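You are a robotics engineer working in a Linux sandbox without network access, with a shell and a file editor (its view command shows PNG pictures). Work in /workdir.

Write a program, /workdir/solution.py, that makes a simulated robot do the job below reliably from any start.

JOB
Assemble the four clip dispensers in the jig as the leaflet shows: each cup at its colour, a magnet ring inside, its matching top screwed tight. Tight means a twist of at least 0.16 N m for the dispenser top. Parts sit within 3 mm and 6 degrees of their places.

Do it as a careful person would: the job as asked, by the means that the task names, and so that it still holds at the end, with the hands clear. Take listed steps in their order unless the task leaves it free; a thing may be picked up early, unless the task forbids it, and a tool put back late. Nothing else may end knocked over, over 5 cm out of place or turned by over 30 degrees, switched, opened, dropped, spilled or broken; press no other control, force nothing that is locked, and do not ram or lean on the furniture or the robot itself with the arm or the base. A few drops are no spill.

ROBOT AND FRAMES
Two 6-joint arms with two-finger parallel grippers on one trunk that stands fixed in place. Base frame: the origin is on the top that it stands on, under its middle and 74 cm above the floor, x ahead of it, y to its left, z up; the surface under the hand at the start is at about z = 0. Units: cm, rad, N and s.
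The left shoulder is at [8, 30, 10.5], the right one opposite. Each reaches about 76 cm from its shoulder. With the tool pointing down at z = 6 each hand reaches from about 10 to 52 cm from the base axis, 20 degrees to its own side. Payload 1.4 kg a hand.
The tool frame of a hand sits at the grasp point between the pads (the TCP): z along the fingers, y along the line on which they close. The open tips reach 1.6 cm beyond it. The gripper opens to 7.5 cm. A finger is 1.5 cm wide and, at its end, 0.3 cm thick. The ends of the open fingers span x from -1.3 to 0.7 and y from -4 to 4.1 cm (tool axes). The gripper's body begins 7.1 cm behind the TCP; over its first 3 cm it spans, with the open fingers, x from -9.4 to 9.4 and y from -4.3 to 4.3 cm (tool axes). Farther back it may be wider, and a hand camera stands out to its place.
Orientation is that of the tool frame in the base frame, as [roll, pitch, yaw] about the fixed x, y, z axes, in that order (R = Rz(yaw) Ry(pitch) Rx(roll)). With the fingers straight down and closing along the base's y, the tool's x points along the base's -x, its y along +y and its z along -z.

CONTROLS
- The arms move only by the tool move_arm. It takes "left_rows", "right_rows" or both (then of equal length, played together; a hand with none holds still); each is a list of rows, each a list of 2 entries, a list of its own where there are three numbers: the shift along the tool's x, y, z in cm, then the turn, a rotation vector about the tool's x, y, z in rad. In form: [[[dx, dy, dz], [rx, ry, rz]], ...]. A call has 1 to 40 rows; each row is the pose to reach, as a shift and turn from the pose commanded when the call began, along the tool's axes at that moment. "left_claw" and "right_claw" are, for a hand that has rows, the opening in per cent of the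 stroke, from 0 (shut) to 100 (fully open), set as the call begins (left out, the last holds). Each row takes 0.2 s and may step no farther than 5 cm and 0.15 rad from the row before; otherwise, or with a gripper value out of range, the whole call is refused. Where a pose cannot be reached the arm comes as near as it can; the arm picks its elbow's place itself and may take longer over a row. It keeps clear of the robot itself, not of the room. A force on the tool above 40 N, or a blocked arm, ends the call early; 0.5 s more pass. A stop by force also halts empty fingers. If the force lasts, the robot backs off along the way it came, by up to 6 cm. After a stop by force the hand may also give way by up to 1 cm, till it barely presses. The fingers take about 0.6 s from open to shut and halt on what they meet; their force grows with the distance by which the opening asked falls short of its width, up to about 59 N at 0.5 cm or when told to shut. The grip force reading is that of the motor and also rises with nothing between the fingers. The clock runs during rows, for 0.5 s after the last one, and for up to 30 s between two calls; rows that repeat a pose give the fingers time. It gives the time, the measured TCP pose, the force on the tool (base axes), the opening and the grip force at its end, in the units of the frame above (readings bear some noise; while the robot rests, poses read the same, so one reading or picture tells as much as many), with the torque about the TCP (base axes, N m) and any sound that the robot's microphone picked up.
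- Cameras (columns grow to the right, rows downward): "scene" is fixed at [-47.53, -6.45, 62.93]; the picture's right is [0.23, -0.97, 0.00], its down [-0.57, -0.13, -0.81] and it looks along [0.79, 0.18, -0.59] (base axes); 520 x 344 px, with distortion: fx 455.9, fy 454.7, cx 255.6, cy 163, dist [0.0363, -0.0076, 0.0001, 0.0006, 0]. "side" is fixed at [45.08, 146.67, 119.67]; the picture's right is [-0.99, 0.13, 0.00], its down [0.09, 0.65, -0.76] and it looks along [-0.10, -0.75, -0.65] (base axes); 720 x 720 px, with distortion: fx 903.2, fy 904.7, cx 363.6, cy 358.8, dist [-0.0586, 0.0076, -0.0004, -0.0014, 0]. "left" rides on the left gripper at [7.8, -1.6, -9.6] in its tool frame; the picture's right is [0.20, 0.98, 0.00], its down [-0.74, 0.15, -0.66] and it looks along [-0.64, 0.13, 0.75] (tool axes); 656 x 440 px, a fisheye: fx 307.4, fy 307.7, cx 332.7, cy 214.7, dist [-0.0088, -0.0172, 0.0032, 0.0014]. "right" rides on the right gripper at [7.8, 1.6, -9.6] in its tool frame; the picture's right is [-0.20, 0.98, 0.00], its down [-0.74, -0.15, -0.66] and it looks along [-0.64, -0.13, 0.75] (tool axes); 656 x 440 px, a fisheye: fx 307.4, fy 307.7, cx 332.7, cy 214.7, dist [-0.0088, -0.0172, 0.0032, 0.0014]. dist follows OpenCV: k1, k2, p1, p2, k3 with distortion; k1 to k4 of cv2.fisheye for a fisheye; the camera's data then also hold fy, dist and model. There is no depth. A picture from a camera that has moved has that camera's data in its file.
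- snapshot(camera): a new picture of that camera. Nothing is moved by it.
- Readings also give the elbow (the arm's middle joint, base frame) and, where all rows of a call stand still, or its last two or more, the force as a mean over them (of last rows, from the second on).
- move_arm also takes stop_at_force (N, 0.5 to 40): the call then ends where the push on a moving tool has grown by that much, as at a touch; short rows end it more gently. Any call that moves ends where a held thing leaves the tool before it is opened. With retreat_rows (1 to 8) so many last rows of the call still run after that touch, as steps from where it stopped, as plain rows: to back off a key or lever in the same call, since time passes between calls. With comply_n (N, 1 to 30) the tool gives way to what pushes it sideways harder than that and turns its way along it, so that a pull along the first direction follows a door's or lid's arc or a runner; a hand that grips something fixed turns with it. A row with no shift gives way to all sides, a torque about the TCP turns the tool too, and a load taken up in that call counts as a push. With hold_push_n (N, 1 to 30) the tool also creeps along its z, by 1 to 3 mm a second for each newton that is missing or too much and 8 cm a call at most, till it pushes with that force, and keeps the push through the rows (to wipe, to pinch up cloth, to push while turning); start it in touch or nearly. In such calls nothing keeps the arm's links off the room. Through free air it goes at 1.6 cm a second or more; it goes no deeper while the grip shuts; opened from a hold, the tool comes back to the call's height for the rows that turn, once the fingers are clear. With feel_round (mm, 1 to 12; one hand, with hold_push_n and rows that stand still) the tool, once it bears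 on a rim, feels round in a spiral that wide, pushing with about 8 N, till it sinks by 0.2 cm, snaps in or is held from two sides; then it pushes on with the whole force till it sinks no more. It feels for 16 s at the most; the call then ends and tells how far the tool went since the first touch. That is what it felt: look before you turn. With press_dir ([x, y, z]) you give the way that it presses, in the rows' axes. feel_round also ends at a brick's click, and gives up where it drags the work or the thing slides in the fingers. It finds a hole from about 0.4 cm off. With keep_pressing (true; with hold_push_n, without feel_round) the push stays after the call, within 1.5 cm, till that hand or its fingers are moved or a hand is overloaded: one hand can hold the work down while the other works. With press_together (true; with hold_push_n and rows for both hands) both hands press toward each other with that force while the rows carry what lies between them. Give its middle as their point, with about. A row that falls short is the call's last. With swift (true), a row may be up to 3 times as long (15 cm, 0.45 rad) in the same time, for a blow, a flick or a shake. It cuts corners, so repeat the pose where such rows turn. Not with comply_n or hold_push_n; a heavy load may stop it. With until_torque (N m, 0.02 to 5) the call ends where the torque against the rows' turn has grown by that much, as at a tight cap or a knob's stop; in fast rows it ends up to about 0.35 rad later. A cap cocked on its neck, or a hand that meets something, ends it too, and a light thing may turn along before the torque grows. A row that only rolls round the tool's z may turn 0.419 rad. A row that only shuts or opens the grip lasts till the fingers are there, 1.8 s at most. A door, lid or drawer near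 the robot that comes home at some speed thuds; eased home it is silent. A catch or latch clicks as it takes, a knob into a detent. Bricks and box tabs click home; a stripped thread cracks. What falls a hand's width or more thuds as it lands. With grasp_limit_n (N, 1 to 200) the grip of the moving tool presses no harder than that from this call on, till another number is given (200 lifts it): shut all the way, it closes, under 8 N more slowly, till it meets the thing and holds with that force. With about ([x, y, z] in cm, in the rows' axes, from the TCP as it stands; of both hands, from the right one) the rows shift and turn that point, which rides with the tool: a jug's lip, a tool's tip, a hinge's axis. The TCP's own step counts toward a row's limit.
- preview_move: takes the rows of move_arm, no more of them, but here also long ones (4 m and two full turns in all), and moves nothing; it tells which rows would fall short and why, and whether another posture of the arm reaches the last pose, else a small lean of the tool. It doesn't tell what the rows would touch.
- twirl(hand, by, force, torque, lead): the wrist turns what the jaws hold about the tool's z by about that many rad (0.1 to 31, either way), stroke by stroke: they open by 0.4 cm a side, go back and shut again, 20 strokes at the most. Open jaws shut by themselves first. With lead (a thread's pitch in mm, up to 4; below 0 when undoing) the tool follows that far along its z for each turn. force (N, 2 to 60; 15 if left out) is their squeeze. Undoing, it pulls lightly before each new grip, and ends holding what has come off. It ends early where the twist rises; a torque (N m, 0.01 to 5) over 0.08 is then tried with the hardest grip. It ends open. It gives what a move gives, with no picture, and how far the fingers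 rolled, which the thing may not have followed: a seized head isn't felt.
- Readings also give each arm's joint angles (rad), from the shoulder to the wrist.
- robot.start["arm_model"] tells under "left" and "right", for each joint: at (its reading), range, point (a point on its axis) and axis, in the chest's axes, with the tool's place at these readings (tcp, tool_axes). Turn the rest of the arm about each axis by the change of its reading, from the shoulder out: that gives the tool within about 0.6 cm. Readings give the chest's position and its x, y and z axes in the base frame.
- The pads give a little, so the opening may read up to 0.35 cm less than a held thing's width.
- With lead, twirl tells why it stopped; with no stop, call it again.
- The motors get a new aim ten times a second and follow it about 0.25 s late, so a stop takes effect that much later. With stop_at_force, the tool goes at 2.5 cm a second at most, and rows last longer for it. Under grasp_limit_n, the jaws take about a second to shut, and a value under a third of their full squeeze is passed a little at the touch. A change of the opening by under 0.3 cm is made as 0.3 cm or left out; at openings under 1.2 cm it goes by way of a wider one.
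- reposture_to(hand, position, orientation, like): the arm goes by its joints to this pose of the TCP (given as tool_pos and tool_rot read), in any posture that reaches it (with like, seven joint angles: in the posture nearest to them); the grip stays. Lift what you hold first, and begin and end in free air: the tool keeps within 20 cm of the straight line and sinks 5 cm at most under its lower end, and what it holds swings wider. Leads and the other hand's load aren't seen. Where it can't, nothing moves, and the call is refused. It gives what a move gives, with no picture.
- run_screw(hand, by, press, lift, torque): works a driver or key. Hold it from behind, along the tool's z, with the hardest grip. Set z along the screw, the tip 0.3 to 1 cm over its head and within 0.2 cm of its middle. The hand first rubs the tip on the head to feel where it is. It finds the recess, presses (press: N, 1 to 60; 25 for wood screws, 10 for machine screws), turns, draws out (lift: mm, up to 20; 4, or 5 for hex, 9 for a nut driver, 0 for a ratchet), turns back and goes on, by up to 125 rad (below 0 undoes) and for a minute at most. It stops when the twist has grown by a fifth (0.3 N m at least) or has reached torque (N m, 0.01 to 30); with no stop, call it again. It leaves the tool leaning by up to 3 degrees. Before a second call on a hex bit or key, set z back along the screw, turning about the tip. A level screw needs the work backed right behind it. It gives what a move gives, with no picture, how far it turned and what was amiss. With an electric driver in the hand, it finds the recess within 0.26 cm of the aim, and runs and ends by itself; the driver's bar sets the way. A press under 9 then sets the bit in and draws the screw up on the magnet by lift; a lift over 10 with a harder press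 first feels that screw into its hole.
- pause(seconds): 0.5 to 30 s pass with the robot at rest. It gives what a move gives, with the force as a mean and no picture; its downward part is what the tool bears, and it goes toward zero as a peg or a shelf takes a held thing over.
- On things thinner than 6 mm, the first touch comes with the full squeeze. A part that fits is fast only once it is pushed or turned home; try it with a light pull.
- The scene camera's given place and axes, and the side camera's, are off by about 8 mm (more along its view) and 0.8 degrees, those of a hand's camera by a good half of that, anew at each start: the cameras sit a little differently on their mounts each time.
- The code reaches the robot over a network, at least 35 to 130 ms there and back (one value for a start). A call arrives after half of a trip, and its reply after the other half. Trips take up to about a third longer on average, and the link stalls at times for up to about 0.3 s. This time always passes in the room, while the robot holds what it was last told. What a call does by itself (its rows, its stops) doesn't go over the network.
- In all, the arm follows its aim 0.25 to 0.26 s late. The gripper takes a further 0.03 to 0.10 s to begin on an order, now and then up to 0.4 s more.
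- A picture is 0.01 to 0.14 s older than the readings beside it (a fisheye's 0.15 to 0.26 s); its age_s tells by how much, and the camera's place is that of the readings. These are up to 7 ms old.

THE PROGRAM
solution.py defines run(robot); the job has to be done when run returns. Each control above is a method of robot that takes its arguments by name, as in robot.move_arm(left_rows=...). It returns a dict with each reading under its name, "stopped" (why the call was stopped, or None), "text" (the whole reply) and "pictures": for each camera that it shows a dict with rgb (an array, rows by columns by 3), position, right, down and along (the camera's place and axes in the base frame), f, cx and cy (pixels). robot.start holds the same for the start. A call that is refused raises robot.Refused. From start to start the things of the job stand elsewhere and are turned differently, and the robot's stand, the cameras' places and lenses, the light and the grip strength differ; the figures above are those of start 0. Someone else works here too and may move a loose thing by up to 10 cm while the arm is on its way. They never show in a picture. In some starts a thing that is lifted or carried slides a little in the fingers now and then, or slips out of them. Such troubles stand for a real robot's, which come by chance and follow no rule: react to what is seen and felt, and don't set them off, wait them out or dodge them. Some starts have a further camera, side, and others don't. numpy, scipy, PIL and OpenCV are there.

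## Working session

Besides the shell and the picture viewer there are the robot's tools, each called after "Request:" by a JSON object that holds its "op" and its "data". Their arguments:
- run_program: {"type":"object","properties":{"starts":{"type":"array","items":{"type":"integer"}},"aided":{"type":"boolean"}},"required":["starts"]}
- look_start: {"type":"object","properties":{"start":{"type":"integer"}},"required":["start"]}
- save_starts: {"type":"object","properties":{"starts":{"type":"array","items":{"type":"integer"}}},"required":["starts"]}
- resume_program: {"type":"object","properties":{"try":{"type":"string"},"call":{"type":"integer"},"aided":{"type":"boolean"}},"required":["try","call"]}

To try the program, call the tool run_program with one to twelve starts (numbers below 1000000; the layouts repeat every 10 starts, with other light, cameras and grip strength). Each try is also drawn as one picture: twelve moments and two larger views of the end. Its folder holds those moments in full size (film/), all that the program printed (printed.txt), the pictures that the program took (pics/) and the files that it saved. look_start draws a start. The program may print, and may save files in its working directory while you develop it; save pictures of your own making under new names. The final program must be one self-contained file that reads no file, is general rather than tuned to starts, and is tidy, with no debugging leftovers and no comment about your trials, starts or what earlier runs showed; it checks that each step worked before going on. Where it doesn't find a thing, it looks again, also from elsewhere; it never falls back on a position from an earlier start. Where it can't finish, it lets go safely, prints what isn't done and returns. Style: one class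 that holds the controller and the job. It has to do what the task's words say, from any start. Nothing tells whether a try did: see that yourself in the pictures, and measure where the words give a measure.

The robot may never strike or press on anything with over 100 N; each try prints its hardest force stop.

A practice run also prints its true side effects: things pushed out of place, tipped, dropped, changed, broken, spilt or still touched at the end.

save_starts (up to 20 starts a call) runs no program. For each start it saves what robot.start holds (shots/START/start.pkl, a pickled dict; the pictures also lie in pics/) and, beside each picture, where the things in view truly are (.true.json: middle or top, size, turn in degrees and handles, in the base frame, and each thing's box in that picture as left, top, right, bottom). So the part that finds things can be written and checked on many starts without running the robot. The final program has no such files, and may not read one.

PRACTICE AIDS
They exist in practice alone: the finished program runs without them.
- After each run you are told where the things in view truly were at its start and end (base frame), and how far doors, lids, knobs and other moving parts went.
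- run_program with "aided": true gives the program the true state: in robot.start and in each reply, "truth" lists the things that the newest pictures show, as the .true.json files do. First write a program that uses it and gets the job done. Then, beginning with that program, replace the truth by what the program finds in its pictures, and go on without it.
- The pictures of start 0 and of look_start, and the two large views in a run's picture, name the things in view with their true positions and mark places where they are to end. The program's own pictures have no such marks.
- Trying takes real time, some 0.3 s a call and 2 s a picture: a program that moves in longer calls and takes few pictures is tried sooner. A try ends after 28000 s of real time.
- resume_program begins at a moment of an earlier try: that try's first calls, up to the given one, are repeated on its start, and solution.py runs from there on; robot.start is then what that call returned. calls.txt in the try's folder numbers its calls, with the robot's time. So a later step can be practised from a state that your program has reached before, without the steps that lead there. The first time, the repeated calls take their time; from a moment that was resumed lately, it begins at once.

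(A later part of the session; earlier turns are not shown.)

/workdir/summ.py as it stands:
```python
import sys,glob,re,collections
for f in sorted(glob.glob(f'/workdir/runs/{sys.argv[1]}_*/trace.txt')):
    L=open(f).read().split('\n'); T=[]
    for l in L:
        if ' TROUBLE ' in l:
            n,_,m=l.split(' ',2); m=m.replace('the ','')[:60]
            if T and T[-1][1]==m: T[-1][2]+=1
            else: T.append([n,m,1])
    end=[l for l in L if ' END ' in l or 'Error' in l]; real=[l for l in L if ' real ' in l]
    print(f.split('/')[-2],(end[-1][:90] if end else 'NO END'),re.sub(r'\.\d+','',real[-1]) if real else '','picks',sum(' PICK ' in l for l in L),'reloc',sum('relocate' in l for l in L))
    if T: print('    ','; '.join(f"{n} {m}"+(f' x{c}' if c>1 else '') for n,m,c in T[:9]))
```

Request:
{"op": "run_program", "data": {"starts": [120,121,122,123,124,125,126,127,128,129,130,131], "aided": true}}

```text
start 120: the program ran to its end; ended at 904 s after 466 calls; force stops 0; side effects: none; picture: runs/025_start120/film.png
truly, at the start (base frame, cm): dispenser cup middle [54.8, 43.9, 2.9], turned -146.0 degrees; magnet ring middle [33.9, 27.8, 0.5], turned -45.0 degrees; dispenser cup middle [57.8, 16.5, 2.9], turned -124.0 degrees; magnet ring middle [36.9, 21.8, 0.5], turned -67.0 degrees; dispenser cup middle [54.1, 28.0, 2.9], turned -101.0 degrees; magnet ring middle [32.5, 17.2, 0.5], turned -36.0 degrees; dispenser cup middle [51.4, 37.3, 2.9], turned -143.0 degrees; magnet ring middle [26.3, 11.0, 0.5], turned -23.0 degrees; dispenser top middle [9.4, -17.6, 1.0], turned -80.0 degrees; dispenser top middle [15.2, 11.4, 1.0], turned -75.0 degrees; dispenser top middle [13.4, -2.5, 1.0], turned -46.0 degrees; dispenser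 top middle [19.4, -7.2, 1.0], turned -23.0 degrees; leaflet middle [56.6, -8.9, 13.3], turned -136.0 degrees; postal box lid flap middle [55.8, 58.6, 0.2], turned to 0.0 degrees (shut 90.0, open 0.0); postal box left lid wing middle [69.4, 56.9, 0.2], turned to 0.0 degrees (shut 90.0, open 0.0); postal box lid middle [61.9, 64.7, 0.2], turned to 0.0 degrees (shut 90.0, open 0.0)
truly, at the end (base frame, cm): dispenser cup middle [46.3, 19.4, 3.8], turned 134.0 degrees; magnet ring middle [27.2, 0.4, 6.8], turned -87.0 degrees; dispenser cup middle [40.0, 13.1, 3.8], turned 135.0 degrees; magnet ring middle [46.3, 19.4, 6.8], turned -103.0 degrees; dispenser cup middle [33.6, 6.7, 3.8], turned -136.0 degrees; magnet ring middle [33.6, 6.7, 6.8], turned -58.0 degrees; dispenser cup middle [27.2, 0.4, 3.8], turned 134.0 degrees; magnet ring middle [40.0, 13.1, 6.8], turned -26.0 degrees; dispenser top middle [46.3, 19.4, 6.7], turned -76.0 degrees; dispenser top middle [40.0, 13.1, 6.7], turned -122.0 degrees; dispenser top middle [33.6, 6.7, 6.7], turned -80.0 degrees; dispenser top middle [27.2, 0.4, 6.7], turned -64.0 degrees; postal box lid flap middle [55.8, 58.6, 0.2], turned to 0.0 degrees (shut 90.0, open 0.0); leaflet middle [56.6, -8.9, 13.3], turned -136.0 degrees; green lead middle [-17.1, -33.6, 0.2]
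truly, parts that move: postal box lid flap turns from 90 (shut) to 0 (open) degrees: 0 at the start, 0 to 0 on the way, 0 at the end; postal box left lid wing turns from 90 (shut) to 0 (open) degrees: 0 at the start, 0 to 0 on the way, 0 at the end; postal box lid turns from 90 (shut) to 0 (open) degrees: 0 at the start, 0 to 0 on the way, 0 at the end; postal box right lid wing turns from 90 (shut) to 0 (open) degrees: 0 at the start, 0 to 0 on the way, 0 at the end
All four dispensers are assembled.

start 121: the program ran to its end; ended at 916 s after 466 calls; force stops 0; side effects: none; picture: runs/025_start121/film.png
truly, at the start (base frame, cm): dispenser cup middle [45.2, 40.4, 2.9], turned -113.0 degrees; magnet ring middle [25.8, 29.9, 0.5], turned -57.0 degrees; dispenser cup middle [54.6, 15.8, 2.9], turned -147.0 degrees; magnet ring middle [31.5, 21.4, 0.5], turned -76.0 degrees; dispenser cup middle [64.3, 37.3, 2.9], turned -154.0 degrees; magnet ring middle [28.5, 16.1, 0.5], turned -60.0 degrees; dispenser cup middle [51.7, 28.4, 2.9], turned -124.0 degrees; magnet ring middle [19.4, 3.0, 0.5], turned -23.0 degrees; dispenser top middle [25.3, -17.3, 1.0], turned -12.0 degrees; dispenser top middle [12.4, 0.4, 1.0], turned -32.0 degrees; dispenser top middle [18.8, -5.9, 1.0], turned -69.0 degrees; dispenser top middle [8.1, -9.8, 1.0], turned -39.0 degrees; postal box lid flap middle [55.8, 58.6, 0.2], turned to 0.0 degrees (shut 90.0, open 0.0); leaflet middle [58.0, -4.2, 13.3], turned -139.0 degrees; postal box lid middle [61.9, 64.7, 0.2], turned to 0.0 degrees (shut 90.0, open 0.0)
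truly, at the end (base frame, cm): dispenser cup middle [46.3, 19.4, 3.8], turned -136.0 degrees; magnet ring middle [33.6, 6.8, 6.8], turned -107.0 degrees; dispenser cup middle [39.9, 13.1, 3.8], turned -136.0 degrees; magnet ring middle [46.3, 19.4, 6.8], turned -105.0 degrees; dispenser cup middle [33.6, 6.7, 3.8], turned 134.0 degrees; magnet ring middle [39.9, 13.1, 6.8], turned -77.0 degrees; dispenser cup middle [27.2, 0.3, 3.8], turned -136.0 degrees; magnet ring middle [27.2, 0.4, 6.8], turned -24.0 degrees; dispenser top middle [46.3, 19.4, 6.7], turned -22.0 degrees; dispenser top middle [39.9, 13.1, 6.7], turned -66.0 degrees; dispenser top middle [33.6, 6.7, 6.7], turned -94.0 degrees; dispenser top middle [27.2, 0.3, 6.7], turned -48.0 degrees; postal box lid flap middle [55.8, 58.6, 0.2], turned to 0.0 degrees (shut 90.0, open 0.0); green lead middle [-17.1, -33.6, 0.2]
truly, parts that move: postal box lid flap turns from 90 (shut) to 0 (open) degrees: 0 at the start, 0 to 0 on the way, 0 at the end; postal box lid turns from 90 (shut) to 0 (open) degrees: 0 at the start, 0 to 0 on the way, 0 at the end; postal box right lid wing turns from 90 (shut) to 0 (open) degrees: 0 at the start, 0 to 0 on the way, 0 at the end; postal box left lid wing turns from 90 (shut) to 0 (open) degrees: 0 at the start, 0 to 0 on the way, 0 at the end; postal box back wall turns from 90 (shut) to 0 (open) degrees: -0 at the start, -0 to -0 on the way, -0 at the end; postal box left back ear turns from 90 (shut) to 0 (open) degrees: 0 at the start, 0 to 0 on the way, 0 at the end
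All four dispensers are assembled.

start 122: the program ran to its end; ended at 1067 s after 536 calls; force stops 0; side effects: none; picture: runs/025_start122/film.png
truly, at the start (base frame, cm): dispenser cup middle [54.5, 43.5, 2.9], turned -119.0 degrees; magnet ring middle [41.6, 29.3, 0.5], turned -16.0 degrees; dispenser cup middle [54.3, 27.9, 2.9], turned -153.0 degrees; magnet ring middle [33.7, 20.4, 0.5], turned -46.0 degrees; dispenser cup middle [64.4, 27.0, 2.9], turned -149.0 degrees; magnet ring middle [26.2, 16.5, 0.5], turned -32.0 degrees; dispenser cup middle [34.4, 32.7, 2.9], turned -138.0 degrees; magnet ring middle [18.9, 6.9, 0.5], turned -69.0 degrees; dispenser top middle [24.9, -21.7, 1.0], turned -33.0 degrees; dispenser top middle [9.9, 8.8, 1.0], turned -72.0 degrees; dispenser top middle [18.3, -14.1, 1.0], turned -64.0 degrees; dispenser top middle [14.6, -2.7, 1.0], turned -42.0 degrees; leaflet middle [52.7, -0.2, 13.3], turned -128.0 degrees; postal box lid flap middle [55.8, 58.6, 0.2], turned to 0.0 degrees (shut 90.0, open 0.0); postal box lid middle [61.9, 64.7, 0.2], turned to 0.0 degrees (shut 90.0, open 0.0)
truly, at the end (base frame, cm): dispenser cup middle [46.3, 19.4, 3.8], turned -136.0 degrees; magnet ring middle [33.6, 6.7, 6.8], turned -61.0 degrees; dispenser cup middle [40.0, 13.1, 3.8], turned 134.0 degrees; magnet ring middle [46.3, 19.4, 6.8], turned -74.0 degrees; dispenser cup middle [33.6, 6.7, 3.8], turned -136.0 degrees; magnet ring middle [27.2, 0.4, 6.8], turned -46.0 degrees; dispenser cup middle [27.2, 0.3, 3.8], turned 134.0 degrees; magnet ring middle [40.0, 13.1, 6.8], turned -54.0 degrees; dispenser top middle [46.3, 19.4, 6.7], turned -39.0 degrees; dispenser top middle [40.0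, 13.1, 6.7], turned -84.0 degrees; dispenser top middle [33.6, 6.7, 6.7], turned -100.0 degrees; dispenser top middle [27.2, 0.3, 6.7], turned -77.0 degrees; postal box lid flap middle [55.8, 58.6, 0.2], turned to 0.0 degrees (shut 90.0, open 0.0); leaflet middle [52.7, -0.2, 13.3], turned -128.0 degrees; green lead middle [-17.1, -33.6, 0.2]
truly, parts that move: postal box lid flap turns from 90 (shut) to 0 (open) degrees: 0 at the start, 0 to 0 on the way, 0 at the end; postal box lid turns from 90 (shut) to 0 (open) degrees: 0 at the start, 0 to 0 on the way, 0 at the end; postal box right lid wing turns from 90 (shut) to 0 (open) degrees: 0 at the start, 0 to 0 on the way, 0 at the end; postal box left lid wing turns from 90 (shut) to 0 (open) degrees: 0 at the start, 0 to 0 on the way, 0 at the end; postal box left back ear turns from 90 (shut) to 0 (open) degrees: 0 at the start, 0 to 0 on the way, 0 at the end
All four dispensers are assembled.

start 123: the program ran to its end; ended at 1140 s after 582 calls; force stops 0; side effects: none; picture: runs/025_start123/film.png
truly, at the start (base frame, cm): dispenser cup middle [57.1, 43.9, 2.9], turned -147.0 degrees; magnet ring middle [23.4, 24.2, 0.5], turned -9.0 degrees; dispenser cup middle [55.1, 29.5, 2.9], turned -155.0 degrees; magnet ring middle [32.1, 20.1, 0.5], turned -46.0 degrees; dispenser cup middle [70.8, 22.8, 2.9], turned -121.0 degrees; magnet ring middle [35.5, 24.3, 0.5], turned -55.0 degrees; dispenser cup middle [37.9, 40.1, 2.9], turned -98.0 degrees; magnet ring middle [17.9, 2.3, 0.5], turned -52.0 degrees; dispenser top middle [26.5, -18.8, 1.0], turned -8.0 degrees; dispenser top middle [6.6, 9.3, 1.0], turned -64.0 degrees; dispenser top middle [17.0, -12.4, 1.0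], turned -70.0 degrees; dispenser top middle [9.7, -17.1, 1.0], turned -54.0 degrees; leaflet middle [53.7, -2.9, 13.3], turned -154.0 degrees; postal box lid flap middle [55.8, 58.6, 0.2], turned to 0.0 degrees (shut 90.0, open 0.0); postal box left lid wing middle [69.4, 56.9, 0.2], turned to 0.0 degrees (shut 90.0, open 0.0); postal box lid middle [61.9, 64.7, 0.2], turned to 0.0 degrees (shut 90.0, open 0.0)
truly, at the end (base frame, cm): dispenser cup middle [46.3, 19.4, 3.8], turned 134.0 degrees; magnet ring middle [39.9, 13.1, 6.8], turned -49.0 degrees; dispenser cup middle [40.0, 13.1, 3.8], turned 134.0 degrees; magnet ring middle [33.6, 6.7, 6.8], turned -89.0 degrees; dispenser cup middle [33.6, 6.7, 3.8], turned -136.0 degrees; magnet ring middle [27.3, 0.3, 6.8], turned -91.0 degrees; dispenser cup middle [27.2, 0.3, 3.8], turned -136.0 degrees; magnet ring middle [46.4, 19.4, 6.8], turned -32.0 degrees; dispenser top middle [46.3, 19.4, 6.7], turned -37.0 degrees; dispenser top middle [40.0, 13.1, 6.7], turned -131.0 degrees; dispenser top middle [33.6, 6.7, 6.7], turned -71.0 degrees; dispenser top middle [27.2, 0.3, 6.7], turned -49.0 degrees; postal box lid flap middle [55.8, 58.6, 0.2], turned to 0.0 degrees (shut 90.0, open 0.0); leaflet middle [54.2, -2.5, 13.3], turned -154.0 degrees; green lead middle [-17.1, -33.6, 0.2]
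truly, parts that move: postal box lid flap turns from 90 (shut) to 0 (open) degrees: 0 at the start, 0 to 0 on the way, 0 at the end; postal box left lid wing turns from 90 (shut) to 0 (open) degrees: 0 at the start, 0 to 0 on the way, 0 at the end; postal box lid turns from 90 (shut) to 0 (open) degrees: 0 at the start, 0 to 0 on the way, 0 at the end; postal box right lid wing turns from 90 (shut) to 0 (open) degrees: 0 at the start, 0 to 0 on the way, 0 at the end; postal box left back ear turns from 90 (shut) to 0 (open) degrees: 0 at the start, 0 to 0 on the way, 0 at the end
All four dispensers are assembled.

start 124: the program ran to its end; ended at 934 s after 486 calls; force stops 0; side effects: none; picture: runs/025_start124/film.png
truly, at the start (base frame, cm): dispenser cup middle [46.1, 43.6, 2.9], turned -113.0 degrees; magnet ring middle [42.2, 30.4, 0.5], turned -35.0 degrees; dispenser cup middle [58.7, 19.9, 2.9], turned -152.0 degrees; magnet ring middle [35.9, 26.2, 0.5], turned -16.0 degrees; dispenser cup middle [53.9, 27.7, 2.9], turned -130.0 degrees; magnet ring middle [30.2, 18.5, 0.5], turned -31.0 degrees; dispenser cup middle [48.9, 33.8, 2.9], turned -117.0 degrees; magnet ring middle [23.7, 10.2, 0.5], turned -13.0 degrees; dispenser top middle [16.8, -21.4, 1.0], turned -32.0 degrees; dispenser top middle [10.5, 1.9, 1.0], turned -56.0 degrees; dispenser top middle [33.0, -10.8, 1.0], turned -53.0 degrees; dispenser top middle [17.1, -2.5, 1.0], turned -77.0 degrees; leaflet middle [63.8, 1.6, 13.3], turned -137.0 degrees; postal box lid flap middle [55.8, 58.6, 0.2], turned to 0.0 degrees (shut 90.0, open 0.0); postal box left lid wing middle [69.4, 56.9, 0.2], turned to 0.0 degrees (shut 90.0, open 0.0); postal box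 lid middle [61.9, 64.7, 0.2], turned to 0.0 degrees (shut 90.0, open 0.0)
truly, at the end (base frame, cm): dispenser cup middle [46.3, 19.5, 3.8], turned -136.0 degrees; magnet ring middle [27.2, 0.3, 6.8], turned -83.0 degrees; dispenser cup middle [39.9, 13.1, 3.8], turned 134.0 degrees; magnet ring middle [40.0, 13.1, 6.8], turned -58.0 degrees; dispenser cup middle [33.6, 6.7, 3.8], turned -136.0 degrees; magnet ring middle [46.4, 19.5, 6.8], turned -55.0 degrees; dispenser cup middle [27.2, 0.3, 3.8], turned -136.0 degrees; magnet ring middle [33.6, 6.8, 6.8], turned -16.0 degrees; dispenser top middle [46.3, 19.5, 6.7], turned 2.0 degrees; dispenser top middle [39.9, 13.1, 6.7], turned -131.0 degrees; dispenser top middle [33.6, 6.7, 6.7], turned -79.0 degrees; dispenser top middle [27.2, 0.3, 6.7], turned -72.0 degrees; postal box lid flap middle [55.8, 58.6, 0.2], turned to 0.0 degrees (shut 90.0, open 0.0)
truly, parts that move: postal box lid flap turns from 90 (shut) to 0 (open) degrees: 0 at the start, 0 to 0 on the way, 0 at the end; postal box left lid wing turns from 90 (shut) to 0 (open) degrees: 0 at the start, 0 to 0 on the way, 0 at the end; postal box lid turns from 90 (shut) to 0 (open) degrees: 0 at the start, 0 to 0 on the way, 0 at the end; postal box right lid wing turns from 90 (shut) to 0 (open) degrees: 0 at the start, 0 to 0 on the way, 0 at the end
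All four dispensers are assembled.

start 125: the program ran to its end; ended at 927 s after 479 calls; force stops 0; side effects: none; picture: runs/025_start125/film.png
truly, at the start (base frame, cm): dispenser cup middle [56.4, 41.5, 2.9], turned -175.0 degrees; magnet ring middle [42.7, 30.2, 0.5], turned -19.0 degrees; dispenser cup middle [61.6, 25.2, 2.9], turned -133.0 degrees; magnet ring middle [28.8, 20.3, 0.5], turned -70.0 degrees; dispenser cup middle [53.2, 26.8, 2.9], turned -155.0 degrees; magnet ring middle [34.9, 24.5, 0.5], turned -66.0 degrees; dispenser cup middle [49.2, 33.2, 2.9], turned -133.0 degrees; magnet ring middle [26.5, 11.0, 0.5], turned -16.0 degrees; dispenser top middle [27.7, -18.3, 1.0], turned -40.0 degrees; dispenser top middle [12.4, 8.4, 1.0], turned -56.0 degrees; dispenser top middle [22.1, -7.6, 1.0], turned -20.0 degrees; dispenser top middle [10.4, -6.3, 1.0], turned -58.0 degrees; leaflet middle [53.1, -3.4, 13.3], turned -131.0 degrees; postal box lid flap middle [55.8, 58.6, 0.2], turned to 0.0 degrees (shut 90.0, open 0.0); postal box left lid wing middle [69.4, 56.9, 0.2], turned to 0.0 degrees (shut 90.0, open 0.0); postal box lid middle [61.9, 64.7, 0.2], turned to 0.0 degrees (shut 90.0, open 0.0)
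truly, at the end (base frame, cm): dispenser cup middle [46.3, 19.4, 3.8], turned 134.0 degrees; magnet ring middle [27.3, 0.3, 6.8], turned -66.0 degrees; dispenser cup middle [40.0, 13.1, 3.8], turned -136.0 degrees; magnet ring middle [46.3, 19.4, 6.8], turned -91.0 degrees; dispenser cup middle [33.6, 6.8, 3.8], turned 134.0 degrees; magnet ring middle [33.6, 6.8, 6.8], turned -104.0 degrees; dispenser cup middle [27.2, 0.3, 3.8], turned 135.0 degrees; magnet ring middle [39.9, 13.1, 6.8], turned -19.0 degrees; dispenser top middle [46.3, 19.4, 6.7], turned -46.0 degrees; dispenser top middle [40.0, 13.1, 6.7], turned -94.0 degrees; dispenser top middle [33.6, 6.8, 6.7], turned -154.0 degrees; dispenser top middle [27.2, 0.3, 6.7], turned -86.0 degrees; postal box lid flap middle [55.8, 58.6, 0.2], turned to 0.0 degrees (shut 90.0, open 0.0); green lead middle [-17.1, -33.6, 0.2]; leaflet middle [53.1, -3.4, 13.3], turned -131.0 degrees
truly, parts that move: postal box lid flap turns from 90 (shut) to 0 (open) degrees: 0 at the start, 0 to 0 on the way, 0 at the end; postal box left lid wing turns from 90 (shut) to 0 (open) degrees: 0 at the start, 0 to 0 on the way, 0 at the end; postal box lid turns from 90 (shut) to 0 (open) degrees: 0 at the start, 0 to 0 on the way, 0 at the end; postal box right lid wing turns from 90 (shut) to 0 (open) degrees: 0 at the start, 0 to 0 on the way, 0 at the end; postal box left back ear turns from 90 (shut) to 0 (open) degrees: 0 at the start, 0 to 0 on the way, 0 at the end
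All four dispensers are assembled.

start 126: the program ran to its end; ended at 976 s after 513 calls; force stops 0; side effects: none; picture: runs/025_start126/film.png
truly, at the start (base frame, cm): dispenser cup middle [57.5, 40.1, 2.9], turned -176.0 degrees; magnet ring middle [38.2, 25.1, 0.5], turned -13.0 degrees; dispenser cup middle [54.8, 28.1, 2.9], turned -170.0 degrees; magnet ring middle [31.1, 16.9, 0.5], turned -45.0 degrees; dispenser cup middle [65.3, 32.5, 2.9], turned -132.0 degrees; magnet ring middle [29.0, 22.8, 0.5], turned -59.0 degrees; dispenser cup middle [39.3, 35.0, 2.9], turned -117.0 degrees; magnet ring middle [20.3, 8.3, 0.5], turned -11.0 degrees; dispenser top middle [20.4, -25.8, 1.0], turned -77.0 degrees; dispenser top middle [15.6, 2.4, 1.0], turned -13.0 degrees; dispenser top middle [29.2, -9.0, 1.0], turned -60.0 degrees; dispenser top middle [6.5, 9.5, 1.0], turned -34.0 degrees; leaflet middle [60.9, 2.2, 13.3], turned -149.0 degrees; postal box lid flap middle [55.8, 58.6, 0.2], turned to 0.0 degrees (shut 90.0, open 0.0); postal box left lid wing middle [69.4, 56.9, 0.2], turned to 0.0 degrees (shut 90.0, open 0.0); postal box lid middle [61.9, 64.7, 0.2], turned to 0.0 degrees (shut 90.0, open 0.0)
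truly, at the end (base frame, cm): dispenser cup middle [46.3, 19.4, 3.8], turned 134.0 degrees; magnet ring middle [27.2, 0.4, 6.8], turned -55.0 degrees; dispenser cup middle [40.0, 13.1, 3.8], turned 134.0 degrees; magnet ring middle [33.6, 6.8, 6.8], turned -65.0 degrees; dispenser cup middle [33.6, 6.7, 3.8], turned -135.0 degrees; magnet ring middle [39.9, 13.1, 6.8], turned -91.0 degrees; dispenser cup middle [27.2, 0.3, 3.8], turned -136.0 degrees; magnet ring middle [46.3, 19.5, 6.8], turned -2.0 degrees; dispenser top middle [46.3, 19.4, 6.7], turned -35.0 degrees; dispenser top middle [40.0, 13.1, 6.7], turned -54.0 degrees; dispenser top middle [33.6, 6.7, 6.7], turned -112.0 degrees; dispenser top middle [27.2, 0.3, 6.7], turned -101.0 degrees; postal box lid flap middle [55.8, 58.6, 0.2], turned to 0.0 degrees (shut 90.0, open 0.0); green lead middle [-17.1, -33.6, 0.2]
truly, parts that move: postal box lid flap turns from 90 (shut) to 0 (open) degrees: 0 at the start, 0 to 0 on the way, 0 at the end; postal box left lid wing turns from 90 (shut) to 0 (open) degrees: 0 at the start, 0 to 0 on the way, 0 at the end; postal box lid turns from 90 (shut) to 0 (open) degrees: 0 at the start, 0 to 0 on the way, 0 at the end; postal box right lid wing turns from 90 (shut) to 0 (open) degrees: 0 at the start, 0 to 0 on the way, 0 at the end; postal box left back ear turns from 90 (shut) to 0 (open) degrees: 0 at the start, 0 to 0 on the way, 0 at the end
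All four dispensers are assembled.

start 127: the program ran to its end; ended at 966 s after 487 calls; force stops 0; side effects: none; picture: runs/025_start127/film.png
truly, at the start (base frame, cm): dispenser cup middle [41.1, 41.1, 2.9], turned 179.0 degrees; magnet ring middle [34.4, 26.5, 0.5], turned -51.0 degrees; dispenser cup middle [54.1, 27.1, 2.9], turned -164.0 degrees; magnet ring middle [34.9, 19.6, 0.5], turned -54.0 degrees; dispenser cup middle [65.4, 34.3, 2.9], turned -99.0 degrees; magnet ring middle [26.9, 15.3, 0.5], turned -23.0 degrees; dispenser cup middle [45.5, 32.7, 2.9], turned -166.0 degrees; magnet ring middle [17.7, 19.3, 0.5], turned -64.0 degrees; dispenser top middle [15.8, -17.8, 1.0], turned -21.0 degrees; dispenser top middle [13.3, 2.8, 1.0], turned -16.0 degrees; dispenser top middle [30.2, -8.8, 1.0], turned -62.0 degrees; dispenser top middle [9.1, -10.3, 1.0], turned -41.0 degrees; leaflet middle [55.9, -5.7, 13.3], turned -140.0 degrees; postal box lid flap middle [55.8, 58.6, 0.2], turned to 0.0 degrees (shut 90.0, open 0.0); postal box left lid wing middle [69.4, 56.9, 0.2], turned to 0.0 degrees (shut 90.0, open 0.0); postal box lid middle [61.9, 64.7, 0.2], turned to 0.0 degrees (shut 90.0, open 0.0)
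truly, at the end (base frame, cm): dispenser cup middle [46.3, 19.4, 3.8], turned 134.0 degrees; magnet ring middle [40.0, 13.0, 6.8], turned -93.0 degrees; dispenser cup middle [40.0, 13.1, 3.8], turned 134.0 degrees; magnet ring middle [33.6, 6.8, 6.8], turned -81.0 degrees; dispenser cup middle [33.6, 6.7, 3.8], turned -136.0 degrees; magnet ring middle [46.3, 19.5, 6.8], turned -37.0 degrees; dispenser cup middle [27.2, 0.4, 3.8], turned 134.0 degrees; magnet ring middle [27.2, 0.4, 6.8], turned -113.0 degrees; dispenser top middle [46.3, 19.4, 6.7], turned -14.0 degrees; dispenser top middle [40.0, 13.1, 6.7], turned -53.0 degrees; dispenser top middle [33.6, 6.7, 6.7], turned -131.0 degrees; dispenser top middle [27.2, 0.4, 6.7], turned -52.0 degrees; postal box lid flap middle [55.8, 58.6, 0.2], turned to 0.0 degrees (shut 90.0, open 0.0); green lead middle [-17.1, -33.6, 0.2]; leaflet middle [55.9, -5.7, 13.3], turned -140.0 degrees
truly, parts that move: postal box lid flap turns from 90 (shut) to 0 (open) degrees: 0 at the start, 0 to 0 on the way, 0 at the end; postal box left lid wing turns from 90 (shut) to 0 (open) degrees: 0 at the start, 0 to 0 on the way, 0 at the end; postal box lid turns from 90 (shut) to 0 (open) degrees: 0 at the start, 0 to 0 on the way, 0 at the end; postal box right lid wing turns from 90 (shut) to 0 (open) degrees: 0 at the start, 0 to 0 on the way, 0 at the end; postal box left back ear turns from 90 (shut) to 0 (open) degrees: 0 at the start, 0 to 0 on the way, 0 at the end
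All four dispensers are assembled.

start 128: the program ran to its end; ended at 1007 s after 532 calls; force stops 0; side effects: none; picture: runs/025_start128/film.png
truly, at the start (base frame, cm): dispenser cup middle [47.6, 46.6, 2.9], turned -141.0 degrees; magnet ring middle [43.5, 28.1, 0.5], turned -46.0 degrees; dispenser cup middle [56.9, 27.4, 2.9], turned -166.0 degrees; magnet ring middle [30.9, 16.5, 0.5], turned -40.0 degrees; dispenser cup middle [65.1, 36.9, 2.9], turned -159.0 degrees; magnet ring middle [25.9, 12.8, 0.5], turned -56.0 degrees; dispenser cup middle [41.4, 34.9, 2.9], turned -106.0 degrees; magnet ring middle [17.9, 14.1, 0.5], turned -14.0 degrees; dispenser top middle [10.1, -17.7, 1.0], turned -55.0 degrees; dispenser top middle [7.5, 9.6, 1.0], turned -40.0 degrees; dispenser top middle [16.7, 0.8, 1.0], turned -25.0 degrees; dispenser top middle [7.8, -6.8, 1.0], turned -42.0 degrees; postal box lid flap middle [55.8, 58.6, 0.2], turned to 0.0 degrees (shut 90.0, open 0.0); leaflet middle [56.1, -3.6, 13.3], turned -122.0 degrees; postal box left lid wing middle [69.4, 56.9, 0.2], turned to 0.0 degrees (shut 90.0, open 0.0); postal box lid middle [61.9, 64.7, 0.2], turned to 0.0 degrees (shut 90.0, open 0.0)
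truly, at the end (base frame, cm): dispenser cup middle [46.3, 19.4, 3.8], turned 135.0 degrees; magnet ring middle [27.2, 0.4, 6.8], turned -61.0 degrees; dispenser cup middle [39.9, 13.1, 3.8], turned 134.0 degrees; magnet ring middle [40.0, 13.1, 6.8], turned -77.0 degrees; dispenser cup middle [33.6, 6.7, 3.8], turned 134.0 degrees; magnet ring middle [33.5, 6.7, 6.8], turned -62.0 degrees; dispenser cup middle [27.2, 0.3, 3.8], turned -136.0 degrees; magnet ring middle [46.3, 19.4, 6.8], turned -6.0 degrees; dispenser top middle [46.3, 19.4, 6.7], turned -36.0 degrees; dispenser top middle [39.9, 13.1, 6.7], turned -95.0 degrees; dispenser top middle [33.6, 6.7, 6.7], turned -81.0 degrees; dispenser top middle [27.2, 0.3, 6.7], turned -155.0 degrees; postal box lid flap middle [55.8, 58.6, 0.2], turned to 0.0 degrees (shut 90.0, open 0.0); leaflet middle [56.1, -3.6, 13.3], turned -122.0 degrees
truly, parts that move: postal box lid flap turns from 90 (shut) to 0 (open) degrees: 0 at the start, 0 to 0 on the way, 0 at the end; postal box left lid wing turns from 90 (shut) to 0 (open) degrees: 0 at the start, 0 to 0 on the way, 0 at the end; postal box lid turns from 90 (shut) to 0 (open) degrees: 0 at the start, 0 to 0 on the way, 0 at the end; postal box right lid wing turns from 90 (shut) to 0 (open) degrees: 0 at the start, 0 to 0 on the way, 0 at the end; postal box left back ear turns from 90 (shut) to 0 (open) degrees: 0 at the start, 0 to 0 on the way, 0 at the end
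All four dispensers are assembled.

start 129: the program ran to its end; ended at 961 s after 495 calls; force stops 0; side effects: none; picture: runs/025_start129/film.png
truly, at the start (base frame, cm): dispenser cup middle [42.6, 40.8, 2.9], turned 178.0 degrees; magnet ring middle [41.4, 24.5, 0.5], turned -24.0 degrees; dispenser cup middle [56.3, 24.0, 2.9], turned -120.0 degrees; magnet ring middle [24.5, 21.6, 0.5], turned -34.0 degrees; dispenser cup middle [62.8, 36.4, 2.9], turned -150.0 degrees; magnet ring middle [24.0, 13.7, 0.5], turned -68.0 degrees; dispenser cup middle [49.2, 32.0, 2.9], turned -144.0 degrees; magnet ring middle [19.4, 6.6, 0.5], turned -66.0 degrees; dispenser top middle [17.8, -22.4, 1.0], turned -25.0 degrees; dispenser top middle [13.9, 15.5, 1.0], turned -38.0 degrees; dispenser top middle [22.0, -8.5, 1.0], turned -52.0 degrees; dispenser top middle [10.6, -6.3, 1.0], turned -47.0 degrees; leaflet middle [52.7, -0.5, 13.3], turned -136.0 degrees; postal box lid flap middle [55.8, 58.6, 0.2], turned to 0.0 degrees (shut 90.0, open 0.0); postal box left lid wing middle [69.4, 56.9, 0.2], turned to 0.0 degrees (shut 90.0, open 0.0); postal box lid middle [61.9, 64.7, 0.2], turned to 0.0 degrees (shut 90.0, open 0.0)
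truly, at the end (base frame, cm): dispenser cup middle [46.3, 19.4, 3.8], turned 134.0 degrees; magnet ring middle [27.2, 0.3, 6.8], turned -31.0 degrees; dispenser cup middle [39.9, 13.0, 3.8], turned -136.0 degrees; magnet ring middle [46.4, 19.4, 6.8], turned -51.0 degrees; dispenser cup middle [33.6, 6.7, 3.8], turned 134.0 degrees; magnet ring middle [40.0, 13.0, 6.8], turned -68.0 degrees; dispenser cup middle [27.2, 0.3, 3.8], turned 134.0 degrees; magnet ring middle [33.6, 6.8, 6.8], turned -52.0 degrees; dispenser top middle [46.3, 19.4, 6.7], turned 25.0 degrees; dispenser top middle [39.9, 13.0, 6.7], turned -115.0 degrees; dispenser top middle [33.6, 6.7, 6.7], turned -66.0 degrees; dispenser top middle [27.2, 0.3, 6.7], turned -74.0 degrees; postal box lid flap middle [55.8, 58.6, 0.2], turned to 0.0 degrees (shut 90.0, open 0.0); leaflet middle [52.7, -0.5, 13.3], turned -136.0 degrees; green lead middle [-17.1, -33.6, 0.2]
truly, parts that move: postal box lid flap turns from 90 (shut) to 0 (open) degrees: 0 at the start, 0 to 0 on the way, 0 at the end; postal box left lid wing turns from 90 (shut) to 0 (open) degrees: 0 at the start, 0 to 0 on the way, 0 at the end; postal box lid turns from 90 (shut) to 0 (open) degrees: 0 at the start, 0 to 0 on the way, 0 at the end; postal box right lid wing turns from 90 (shut) to 0 (open) degrees: 0 at the start, 0 to 0 on the way, 0 at the end; postal box left back ear turns from 90 (shut) to 0 (open) degrees: 0 at the start, 0 to 0 on the way, 0 at the end
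All four dispensers are assembled.

start 130: the program ran to its end; ended at 928 s after 478 calls; force stops 0; side effects: none; picture: runs/025_start130/film.png
truly, at the start (base frame, cm): dispenser cup middle [54.8, 43.9, 2.9], turned -146.0 degrees; magnet ring middle [33.9, 27.8, 0.5], turned -45.0 degrees; dispenser cup middle [57.8, 16.5, 2.9], turned -124.0 degrees; magnet ring middle [36.9, 21.8, 0.5], turned -67.0 degrees; dispenser cup middle [54.1, 28.0, 2.9], turned -101.0 degrees; magnet ring middle [32.5, 17.2, 0.5], turned -36.0 degrees; dispenser cup middle [51.4, 37.3, 2.9], turned -143.0 degrees; magnet ring middle [26.3, 11.0, 0.5], turned -23.0 degrees; dispenser top middle [9.4, -17.6, 1.0], turned -80.0 degrees; dispenser top middle [15.2, 11.4, 1.0], turned -75.0 degrees; dispenser top middle [13.4, -2.5, 1.0], turned -46.0 degrees; dispenser top middle [19.4, -7.2, 1.0], turned -23.0 degrees; leaflet middle [56.6, -8.8, 13.3], turned -136.0 degrees; postal box lid flap middle [55.8, 58.6, 0.2], turned to 0.0 degrees (shut 90.0, open 0.0); postal box lid middle [61.9, 64.7, 0.2], turned to 0.0 degrees (shut 90.0, open 0.0)
truly, at the end (base frame, cm): dispenser cup middle [46.3, 19.4, 3.8], turned 134.0 degrees; magnet ring middle [27.2, 0.4, 6.8], turned -90.0 degrees; dispenser cup middle [39.9, 13.1, 3.8], turned -136.0 degrees; magnet ring middle [46.4, 19.4, 6.8], turned -98.0 degrees; dispenser cup middle [33.6, 6.7, 3.8], turned -136.0 degrees; magnet ring middle [33.6, 6.7, 6.8], turned -56.0 degrees; dispenser cup middle [27.2, 0.4, 3.8], turned 134.0 degrees; magnet ring middle [39.9, 13.1, 6.8], turned -28.0 degrees; dispenser top middle [46.3, 19.4, 6.7], turned -65.0 degrees; dispenser top middle [39.9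, 13.1, 6.7], turned -123.0 degrees; dispenser top middle [33.6, 6.7, 6.7], turned -79.0 degrees; dispenser top middle [27.2, 0.4, 6.7], turned -64.0 degrees; postal box lid flap middle [55.8, 58.6, 0.2], turned to 0.0 degrees (shut 90.0, open 0.0); leaflet middle [56.6, -8.8, 13.3], turned -136.0 degrees; green lead middle [-17.1, -33.6, 0.2]
truly, parts that move: postal box lid flap turns from 90 (shut) to 0 (open) degrees: 0 at the start, 0 to 0 on the way, 0 at the end; postal box lid turns from 90 (shut) to 0 (open) degrees: 0 at the start, 0 to 0 on the way, 0 at the end; postal box right lid wing turns from 90 (shut) to 0 (open) degrees: 0 at the start, 0 to 0 on the way, 0 at the end; postal box left lid wing turns from 90 (shut) to 0 (open) degrees: 0 at the start, 0 to 0 on the way, 0 at the end; postal box back wall turns from 90 (shut) to 0 (open) degrees: -0 at the start, -0 to -0 on the way, -0 at the end
All four dispensers are assembled.

start 131: the program ran to its end; ended at 935 s after 478 calls; force stops 0; side effects: none; picture: runs/025_start131/film.png
truly, at the start (base frame, cm): dispenser cup middle [45.2, 40.4, 2.9], turned -113.0 degrees; magnet ring middle [25.8, 29.9, 0.5], turned -57.0 degrees; dispenser cup middle [54.6, 15.8, 2.9], turned -147.0 degrees; magnet ring middle [31.5, 21.4, 0.5], turned -76.0 degrees; dispenser cup middle [64.3, 37.3, 2.9], turned -154.0 degrees; magnet ring middle [28.5, 16.1, 0.5], turned -60.0 degrees; dispenser cup middle [51.7, 28.4, 2.9], turned -124.0 degrees; magnet ring middle [19.4, 3.0, 0.5], turned -23.0 degrees; dispenser top middle [25.3, -17.3, 1.0], turned -12.0 degrees; dispenser top middle [12.4, 0.4, 1.0], turned -32.0 degrees; dispenser top middle [18.8, -5.9, 1.0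], turned -69.0 degrees; dispenser top middle [8.1, -9.8, 1.0], turned -39.0 degrees; postal box lid flap middle [55.8, 58.6, 0.2], turned to 0.0 degrees (shut 90.0, open 0.0); leaflet middle [58.0, -4.2, 13.3], turned -139.0 degrees; postal box left lid wing middle [69.4, 56.9, 0.2], turned to 0.0 degrees (shut 90.0, open 0.0); postal box lid middle [61.9, 64.7, 0.2], turned to 0.0 degrees (shut 90.0, open 0.0)
truly, at the end (base frame, cm): dispenser cup middle [46.3, 19.4, 3.8], turned -136.0 degrees; magnet ring middle [40.1, 13.1, 6.8], turned -106.0 degrees; dispenser cup middle [40.0, 13.1, 3.8], turned -136.0 degrees; magnet ring middle [46.3, 19.5, 6.8], turned -108.0 degrees; dispenser cup middle [33.6, 6.7, 3.8], turned 134.0 degrees; magnet ring middle [33.7, 6.6, 6.8], turned -77.0 degrees; dispenser cup middle [27.2, 0.3, 3.8], turned -136.0 degrees; magnet ring middle [27.2, 0.4, 6.8], turned -22.0 degrees; dispenser top middle [46.3, 19.4, 6.7], turned -21.0 degrees; dispenser top middle [40.0, 13.1, 6.7], turned -66.0 degrees; dispenser top middle [33.6, 6.7, 6.7], turned -95.0 degrees; dispenser top middle [27.2, 0.3, 6.7], turned -48.0 degrees; postal box lid flap middle [55.8, 58.6, 0.2], turned to 0.0 degrees (shut 90.0, open 0.0); green lead middle [-17.1, -33.6, 0.2]
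truly, parts that move: postal box lid flap turns from 90 (shut) to 0 (open) degrees: 0 at the start, 0 to 0 on the way, 0 at the end; postal box left lid wing turns from 90 (shut) to 0 (open) degrees: 0 at the start, 0 to 0 on the way, 0 at the end; postal box lid turns from 90 (shut) to 0 (open) degrees: 0 at the start, 0 to 0 on the way, 0 at the end; postal box right lid wing turns from 90 (shut) to 0 (open) degrees: 0 at the start, 0 to 0 on the way, 0 at the end; postal box left back ear turns from 90 (shut) to 0 (open) degrees: 0 at the start, 0 to 0 on the way, 0 at the end
All four dispensers are assembled.
```

```bash
cd /workdir && python3 summ.py 025; grep -h "stroke turned.*True" runs/025_*/trace.txt | awk '{print $4}' | sort -n | sed -n '1p;$p'; for s in 123; do grep -n "travel" runs/025_start$s/trace.txt | awk '$0 ~ /short [0-9]/ {print}' | awk '{for(i=1;i<=NF;i++) if($i=="short" && $(i+1)>0.05) print}' | head -20; done; grep -h "jig \[" runs/025_start123/trace.txt
```

```text
025_start120 466 END [] 466 real 1551 cpu 49 sim 904 picks 15 reloc 5
025_start121 466 END [] 466 real 1542 cpu 47 sim 916 picks 16 reloc 4
     65 cup is no longer where it was
025_start122 536 END [] 536 real 1764 cpu 58 sim 1066 picks 18 reloc 8
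     54 cup is no longer where it was; 285 left arm was stopped: stopped in row 21 (left hand): held th
025_start123 582 END [] 582 real 1834 cpu 62 sim 1139 picks 21 reloc 7
     32 cup has slid in fingers x2; 91 left arm was stopped: stopped in row 18 (left hand): held th; 163 cup is not between fingers; 319 left arm was stopped: stopped in row 21 (left hand): held th
025_start124 486 END [] 486 real 1574 cpu 53 sim 934 picks 16 reloc 6
     236 something is in way of top
025_start125 479 END [] 479 real 1590 cpu 54 sim 927 picks 15 reloc 10
025_start126 513 END [] 513 real 1665 cpu 52 sim 976 picks 17 reloc 5
     46 cup is no longer where it was
025_start127 487 END [] 487 real 1609 cpu 52 sim 965 picks 16 reloc 6
025_start128 532 END [] 532 real 1706 cpu 57 sim 1006 picks 19 reloc 6
     149 ring is not between fingers; 442 left arm was stopped: out of reach
025_start129 495 END [] 495 real 1651 cpu 53 sim 960 picks 16 reloc 6
     21 cup is no longer where it was
025_start130 478 END [] 478 real 1601 cpu 48 sim 928 picks 16 reloc 5
     420 left arm was stopped: stopped in row 10 (left hand): held th
025_start131 478 END [] 478 real 1598 cpu 50 sim 935 picks 16 reloc 6
460.06
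470.83
17:11 travel right [ 25. -36.  15.] 21 short 0.37 zmax 16.30
427:245 travel left [22.03 18.6   4.77] 30 short 0.16 zmax 4.71
10 jig [37.29 10.38] 45.32 [271, 225, 265, 83] board [49.74  7.04] -154.62 50.90
```

```bash
cd /workdir && cat tr.sh; ./tr.sh 025_start123 18 60 170 | grep -v "held \[\|  look\|MARK\| t [0-9]" | head -70
```

```text
#!/bin/bash
# usage: tr.sh run from to  -> trace lines in call range
awk -v a=$2 -v b=$3 '$1>=a && $1<=b' runs/$1*/trace.txt | grep -v "MARK\| t [0-9]" | uniq | cut -c1-${4:-200}
18 mount [ 7.9   1.86 -9.57]
18 relocate 99 0.99 [ 1.28 -0.78 -0.17 -2.96  0.5   2.99] [53, 57, 59, 59, 90, 158, 190, 190]
18   new ring black [23.76 24.77] 0.00 51 0.98 []
18   new top blue [7.07 9.51] -0.00 52 1.00 []
18    TRUTH 
18 PICK left cup yellow [38.07 40.43] yaw -6.26 tilt 6.88 room 3.06 cost 0.21
18 travel right [ 25. -36.  15.] 35 short -2.29 zmax 23.06
19 travel left [37.18 40.53  8.64] 8 short -0.30 zmax 15.64
23  line_up 0 miss [ 0.12 -0.05 -0.02  0.44 -0.48 -0.05] h 0.81 rest tilt 0.68 [ 0.    1.43  0.   -0.24 -0.29 -0.02]
25  at grasp [ 0.11 -0.05 -0.09  0.43 -0.3  -0.07]
26  closed 4.35 25.50
28   load 71 0.95 [ 0.04  0.06 -0.07  0.37 -0.68 -0.07] 1
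28    TRUTH c[37.7,40.4,4.3]/0
28 OVER cup yellow 0.00
28  via 30.03 36.91 2.80
28 travel left [29.72 36.71  6.53] 15 short -0.82 zmax 6.29
30   load 78 0.95 [ 0.11  0.18  2.39 -2.44 -1.19  0.18] 3
30  via 20.16 12.52 2.80
30 travel left [20.07 12.67  8.62] 27 short -0.20 zmax 10.33
32   load 77 0.94 [-0.15  0.04  0.33  0.07  0.21  0.09] 1
32  suits 0.31 2.14 3.13
32 TROUBLE the cup has slid in the fingers
34   load 75 0.91 [-0.16  0.05  0.32 -0.09 -0.04 -0.18] 1
34    TRUTH c[18.9,11.9,4.9]/1
34  suits 0.31 2.14 3.21
34 SET DOWN [18.9  11.69] -54.82
34 travel left [18.85 11.87  7.33] 10 short -0.56 zmax 8.68
36   load 71 0.87 [-0.16  0.04  0.33 -0.02  0.08  0.06] 1
37  down [-0.23  0.3   0.4   0.57  0.32  0.09]
40    TRUTH 
40 PICK left cup yellow [18.84 11.81] yaw -54.58 tilt 6.88 room 3.05 cost 0.00
40 travel left [18.32 12.54  8.64] 5 short -0.20 zmax 10.59
44  line_up 0 miss [ 0.02 -0.01 -0.01 -0.34 -0.21  0.24] h 0.83 rest tilt 0.36 [ 0.    2.34  0.   -0.05  0.1   0.23]
46  at grasp [ 0.04 -0.05  0.05 -0.47 -0.28  0.2 ]
47  closed 4.35 25.80
49   load 56 0.76 [-0.05  0.04 -0.11  0.16 -0.76 -0.32] 1
49    TRUTH c[18.4,11.5,4.4]/0
49 OVER cup yellow 0.00
49 travel left [27.56  0.95  7.55] 24 short -0.06 zmax 7.65
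51   load 64 0.88 [ 0.03 -0.01 -0.03  0.07 -0.11 -0.31] 1
51  line_up 0 miss [ 0.04 -0.12 -0.01 -2.23 -1.99 -0.64] h 2.04 rest tilt 2.72 [ 0.    3.39  0.   -0.31 -0.29 -0.62]
53   load 70 0.95 [ 0.04 -0.01 -0.03  0.08  0.21  0.04] 1
53  line_up 1 miss [ 0.09  0.02 -0.01 -0.33 -0.12  0.2 ] h 0.58 rest tilt 0.46 [ 0.    0.96  0.   -0.09  0.31  0.17]
55   load 39 0.83 [ 0.19  0.01 -0.11 -0.23  0.85  0.02] 1
55  load at [27.57  0.97  1.08] 2.41 [0.2, 0.4, 2.7]
58  placed True 55/0.90 [-0.05  0.01  0.   -0.   -0.   -0.  ]
58    TRUTH c[27.2,0.3,3.8]/0
58 PICK left cup blue [55.47 30.11] yaw 26.07 tilt 14.32 room 2.96 cost 3.12
58 travel left [54.1  29.44  8.46] 55 short -0.20 zmax 10.51
```

```bash
cd /workdir && grep -h "PICK\|TROUBLE\|SET DOWN\|OVER\| new " runs/025_start123/trace.txt | sed -n 13,75p | cut -c1-130
```

```text
28 OVER cup yellow 0.00
32 TROUBLE the cup has slid in the fingers
34 SET DOWN [18.9  11.69] -54.82
40 PICK left cup yellow [18.84 11.81] yaw -54.58 tilt 6.88 room 3.05 cost 0.00
49 OVER cup yellow 0.00
58 PICK left cup blue [55.47 30.11] yaw 26.07 tilt 14.32 room 2.96 cost 3.12
61   new cup green [71.15 23.53] 59.43 96 0.96 []
68 SET DOWN [47.06 34.48] 6.22
74 PICK left cup blue [46.91 34.53] yaw 4.90 tilt 6.88 room 3.05 cost 0.01
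83 OVER cup blue 0.00
85 TROUBLE the cup has slid in the fingers
89 SET DOWN [41.42 31.62] 2.61
91 TROUBLE the left arm was stopped: stopped in row 18 (left hand): the held thing left the tool; the commanded pose is now the me
94   new cup blue [41.16 30.13] 1.24 76 0.96 []
94 PICK left cup blue [41.16 30.13] yaw 1.24 tilt 6.88 room 3.06 cost 0.01
103 OVER cup blue 0.00
112 PICK left cup red [57.45 44.5 ] yaw 32.87 tilt 21.77 room 2.92 cost 3.43
122 SET DOWN [45.61 41.54] 16.24
128 PICK left cup red [45.39 41.77] yaw 16.69 tilt 6.88 room 3.05 cost 0.00
137 OVER cup red 0.00
148 PICK left cup green [71.23 23.56] yaw -29.63 tilt 51.57 room 0.65 cost 7.27
163 TROUBLE the cup is not between the fingers
168 PICK left cup green [71.53 23.07] yaw -29.65 tilt 51.57 room 0.64 cost 8.24
177 SET DOWN [47.06 34.48] 6.22
183 PICK left cup green [47.13 34.67] yaw 6.49 tilt 6.88 room 3.04 cost 0.00
193 OVER cup green 0.00
208 PICK left ring black [18.43  2.67] yaw -65.56 tilt 6.88 room 1.27 cost 0.00
219 OVER ring black 0.00
236 PICK left ring black [23.8  24.45] yaw -2.33 tilt 6.88 room 1.31 cost 0.13
245 OVER ring black 0.00
258 PICK left ring black [32.64 20.57] yaw -4.49 tilt 6.88 room 1.31 cost 0.13
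267 OVER ring black 0.00
282 PICK left ring black [35.94 24.83] yaw -9.81 tilt 6.88 room 1.31 cost 0.00
291 OVER ring black 0.00
306 PICK left top green [ 17.63 -11.99] yaw -74.52 tilt 6.88 room 1.40 cost 0.00
317 OVER top green 35.00
319 TROUBLE the left arm was stopped: stopped in row 21 (left hand): the held thing left the tool; the commanded pose is now the m
324   new top green [13.72  5.05] -0.00 57 0.84 []
325 PICK left top green [13.72  5.05] yaw -72.80 tilt 6.88 room 1.40 cost 0.00
334 OVER top green 35.00
376 PICK left top blue [7.14 9.67] yaw -41.78 tilt 6.88 room 1.39 cost 0.39
385 OVER top blue 35.00
430 PICK right top red [ 27.18 -18.52] yaw 58.46 tilt 6.88 room 1.19 cost 2.81
446 SET DOWN [17.61 -9.53] 60.45
452 PICK left top red [17.58 -9.86] yaw -73.80 tilt 6.88 room 1.41 cost 0.00
465 OVER top red 35.00
513 PICK left top yellow [ 10.27 -16.74] yaw -114.78 tilt 21.77 room 1.25 cost 3.54
523 SET DOWN [14.78 -9.54] -77.49
529 PICK left top yellow [14.22 -9.64] yaw -78.29 tilt 6.88 room 1.41 cost 0.00
540 OVER top yellow 35.00
```

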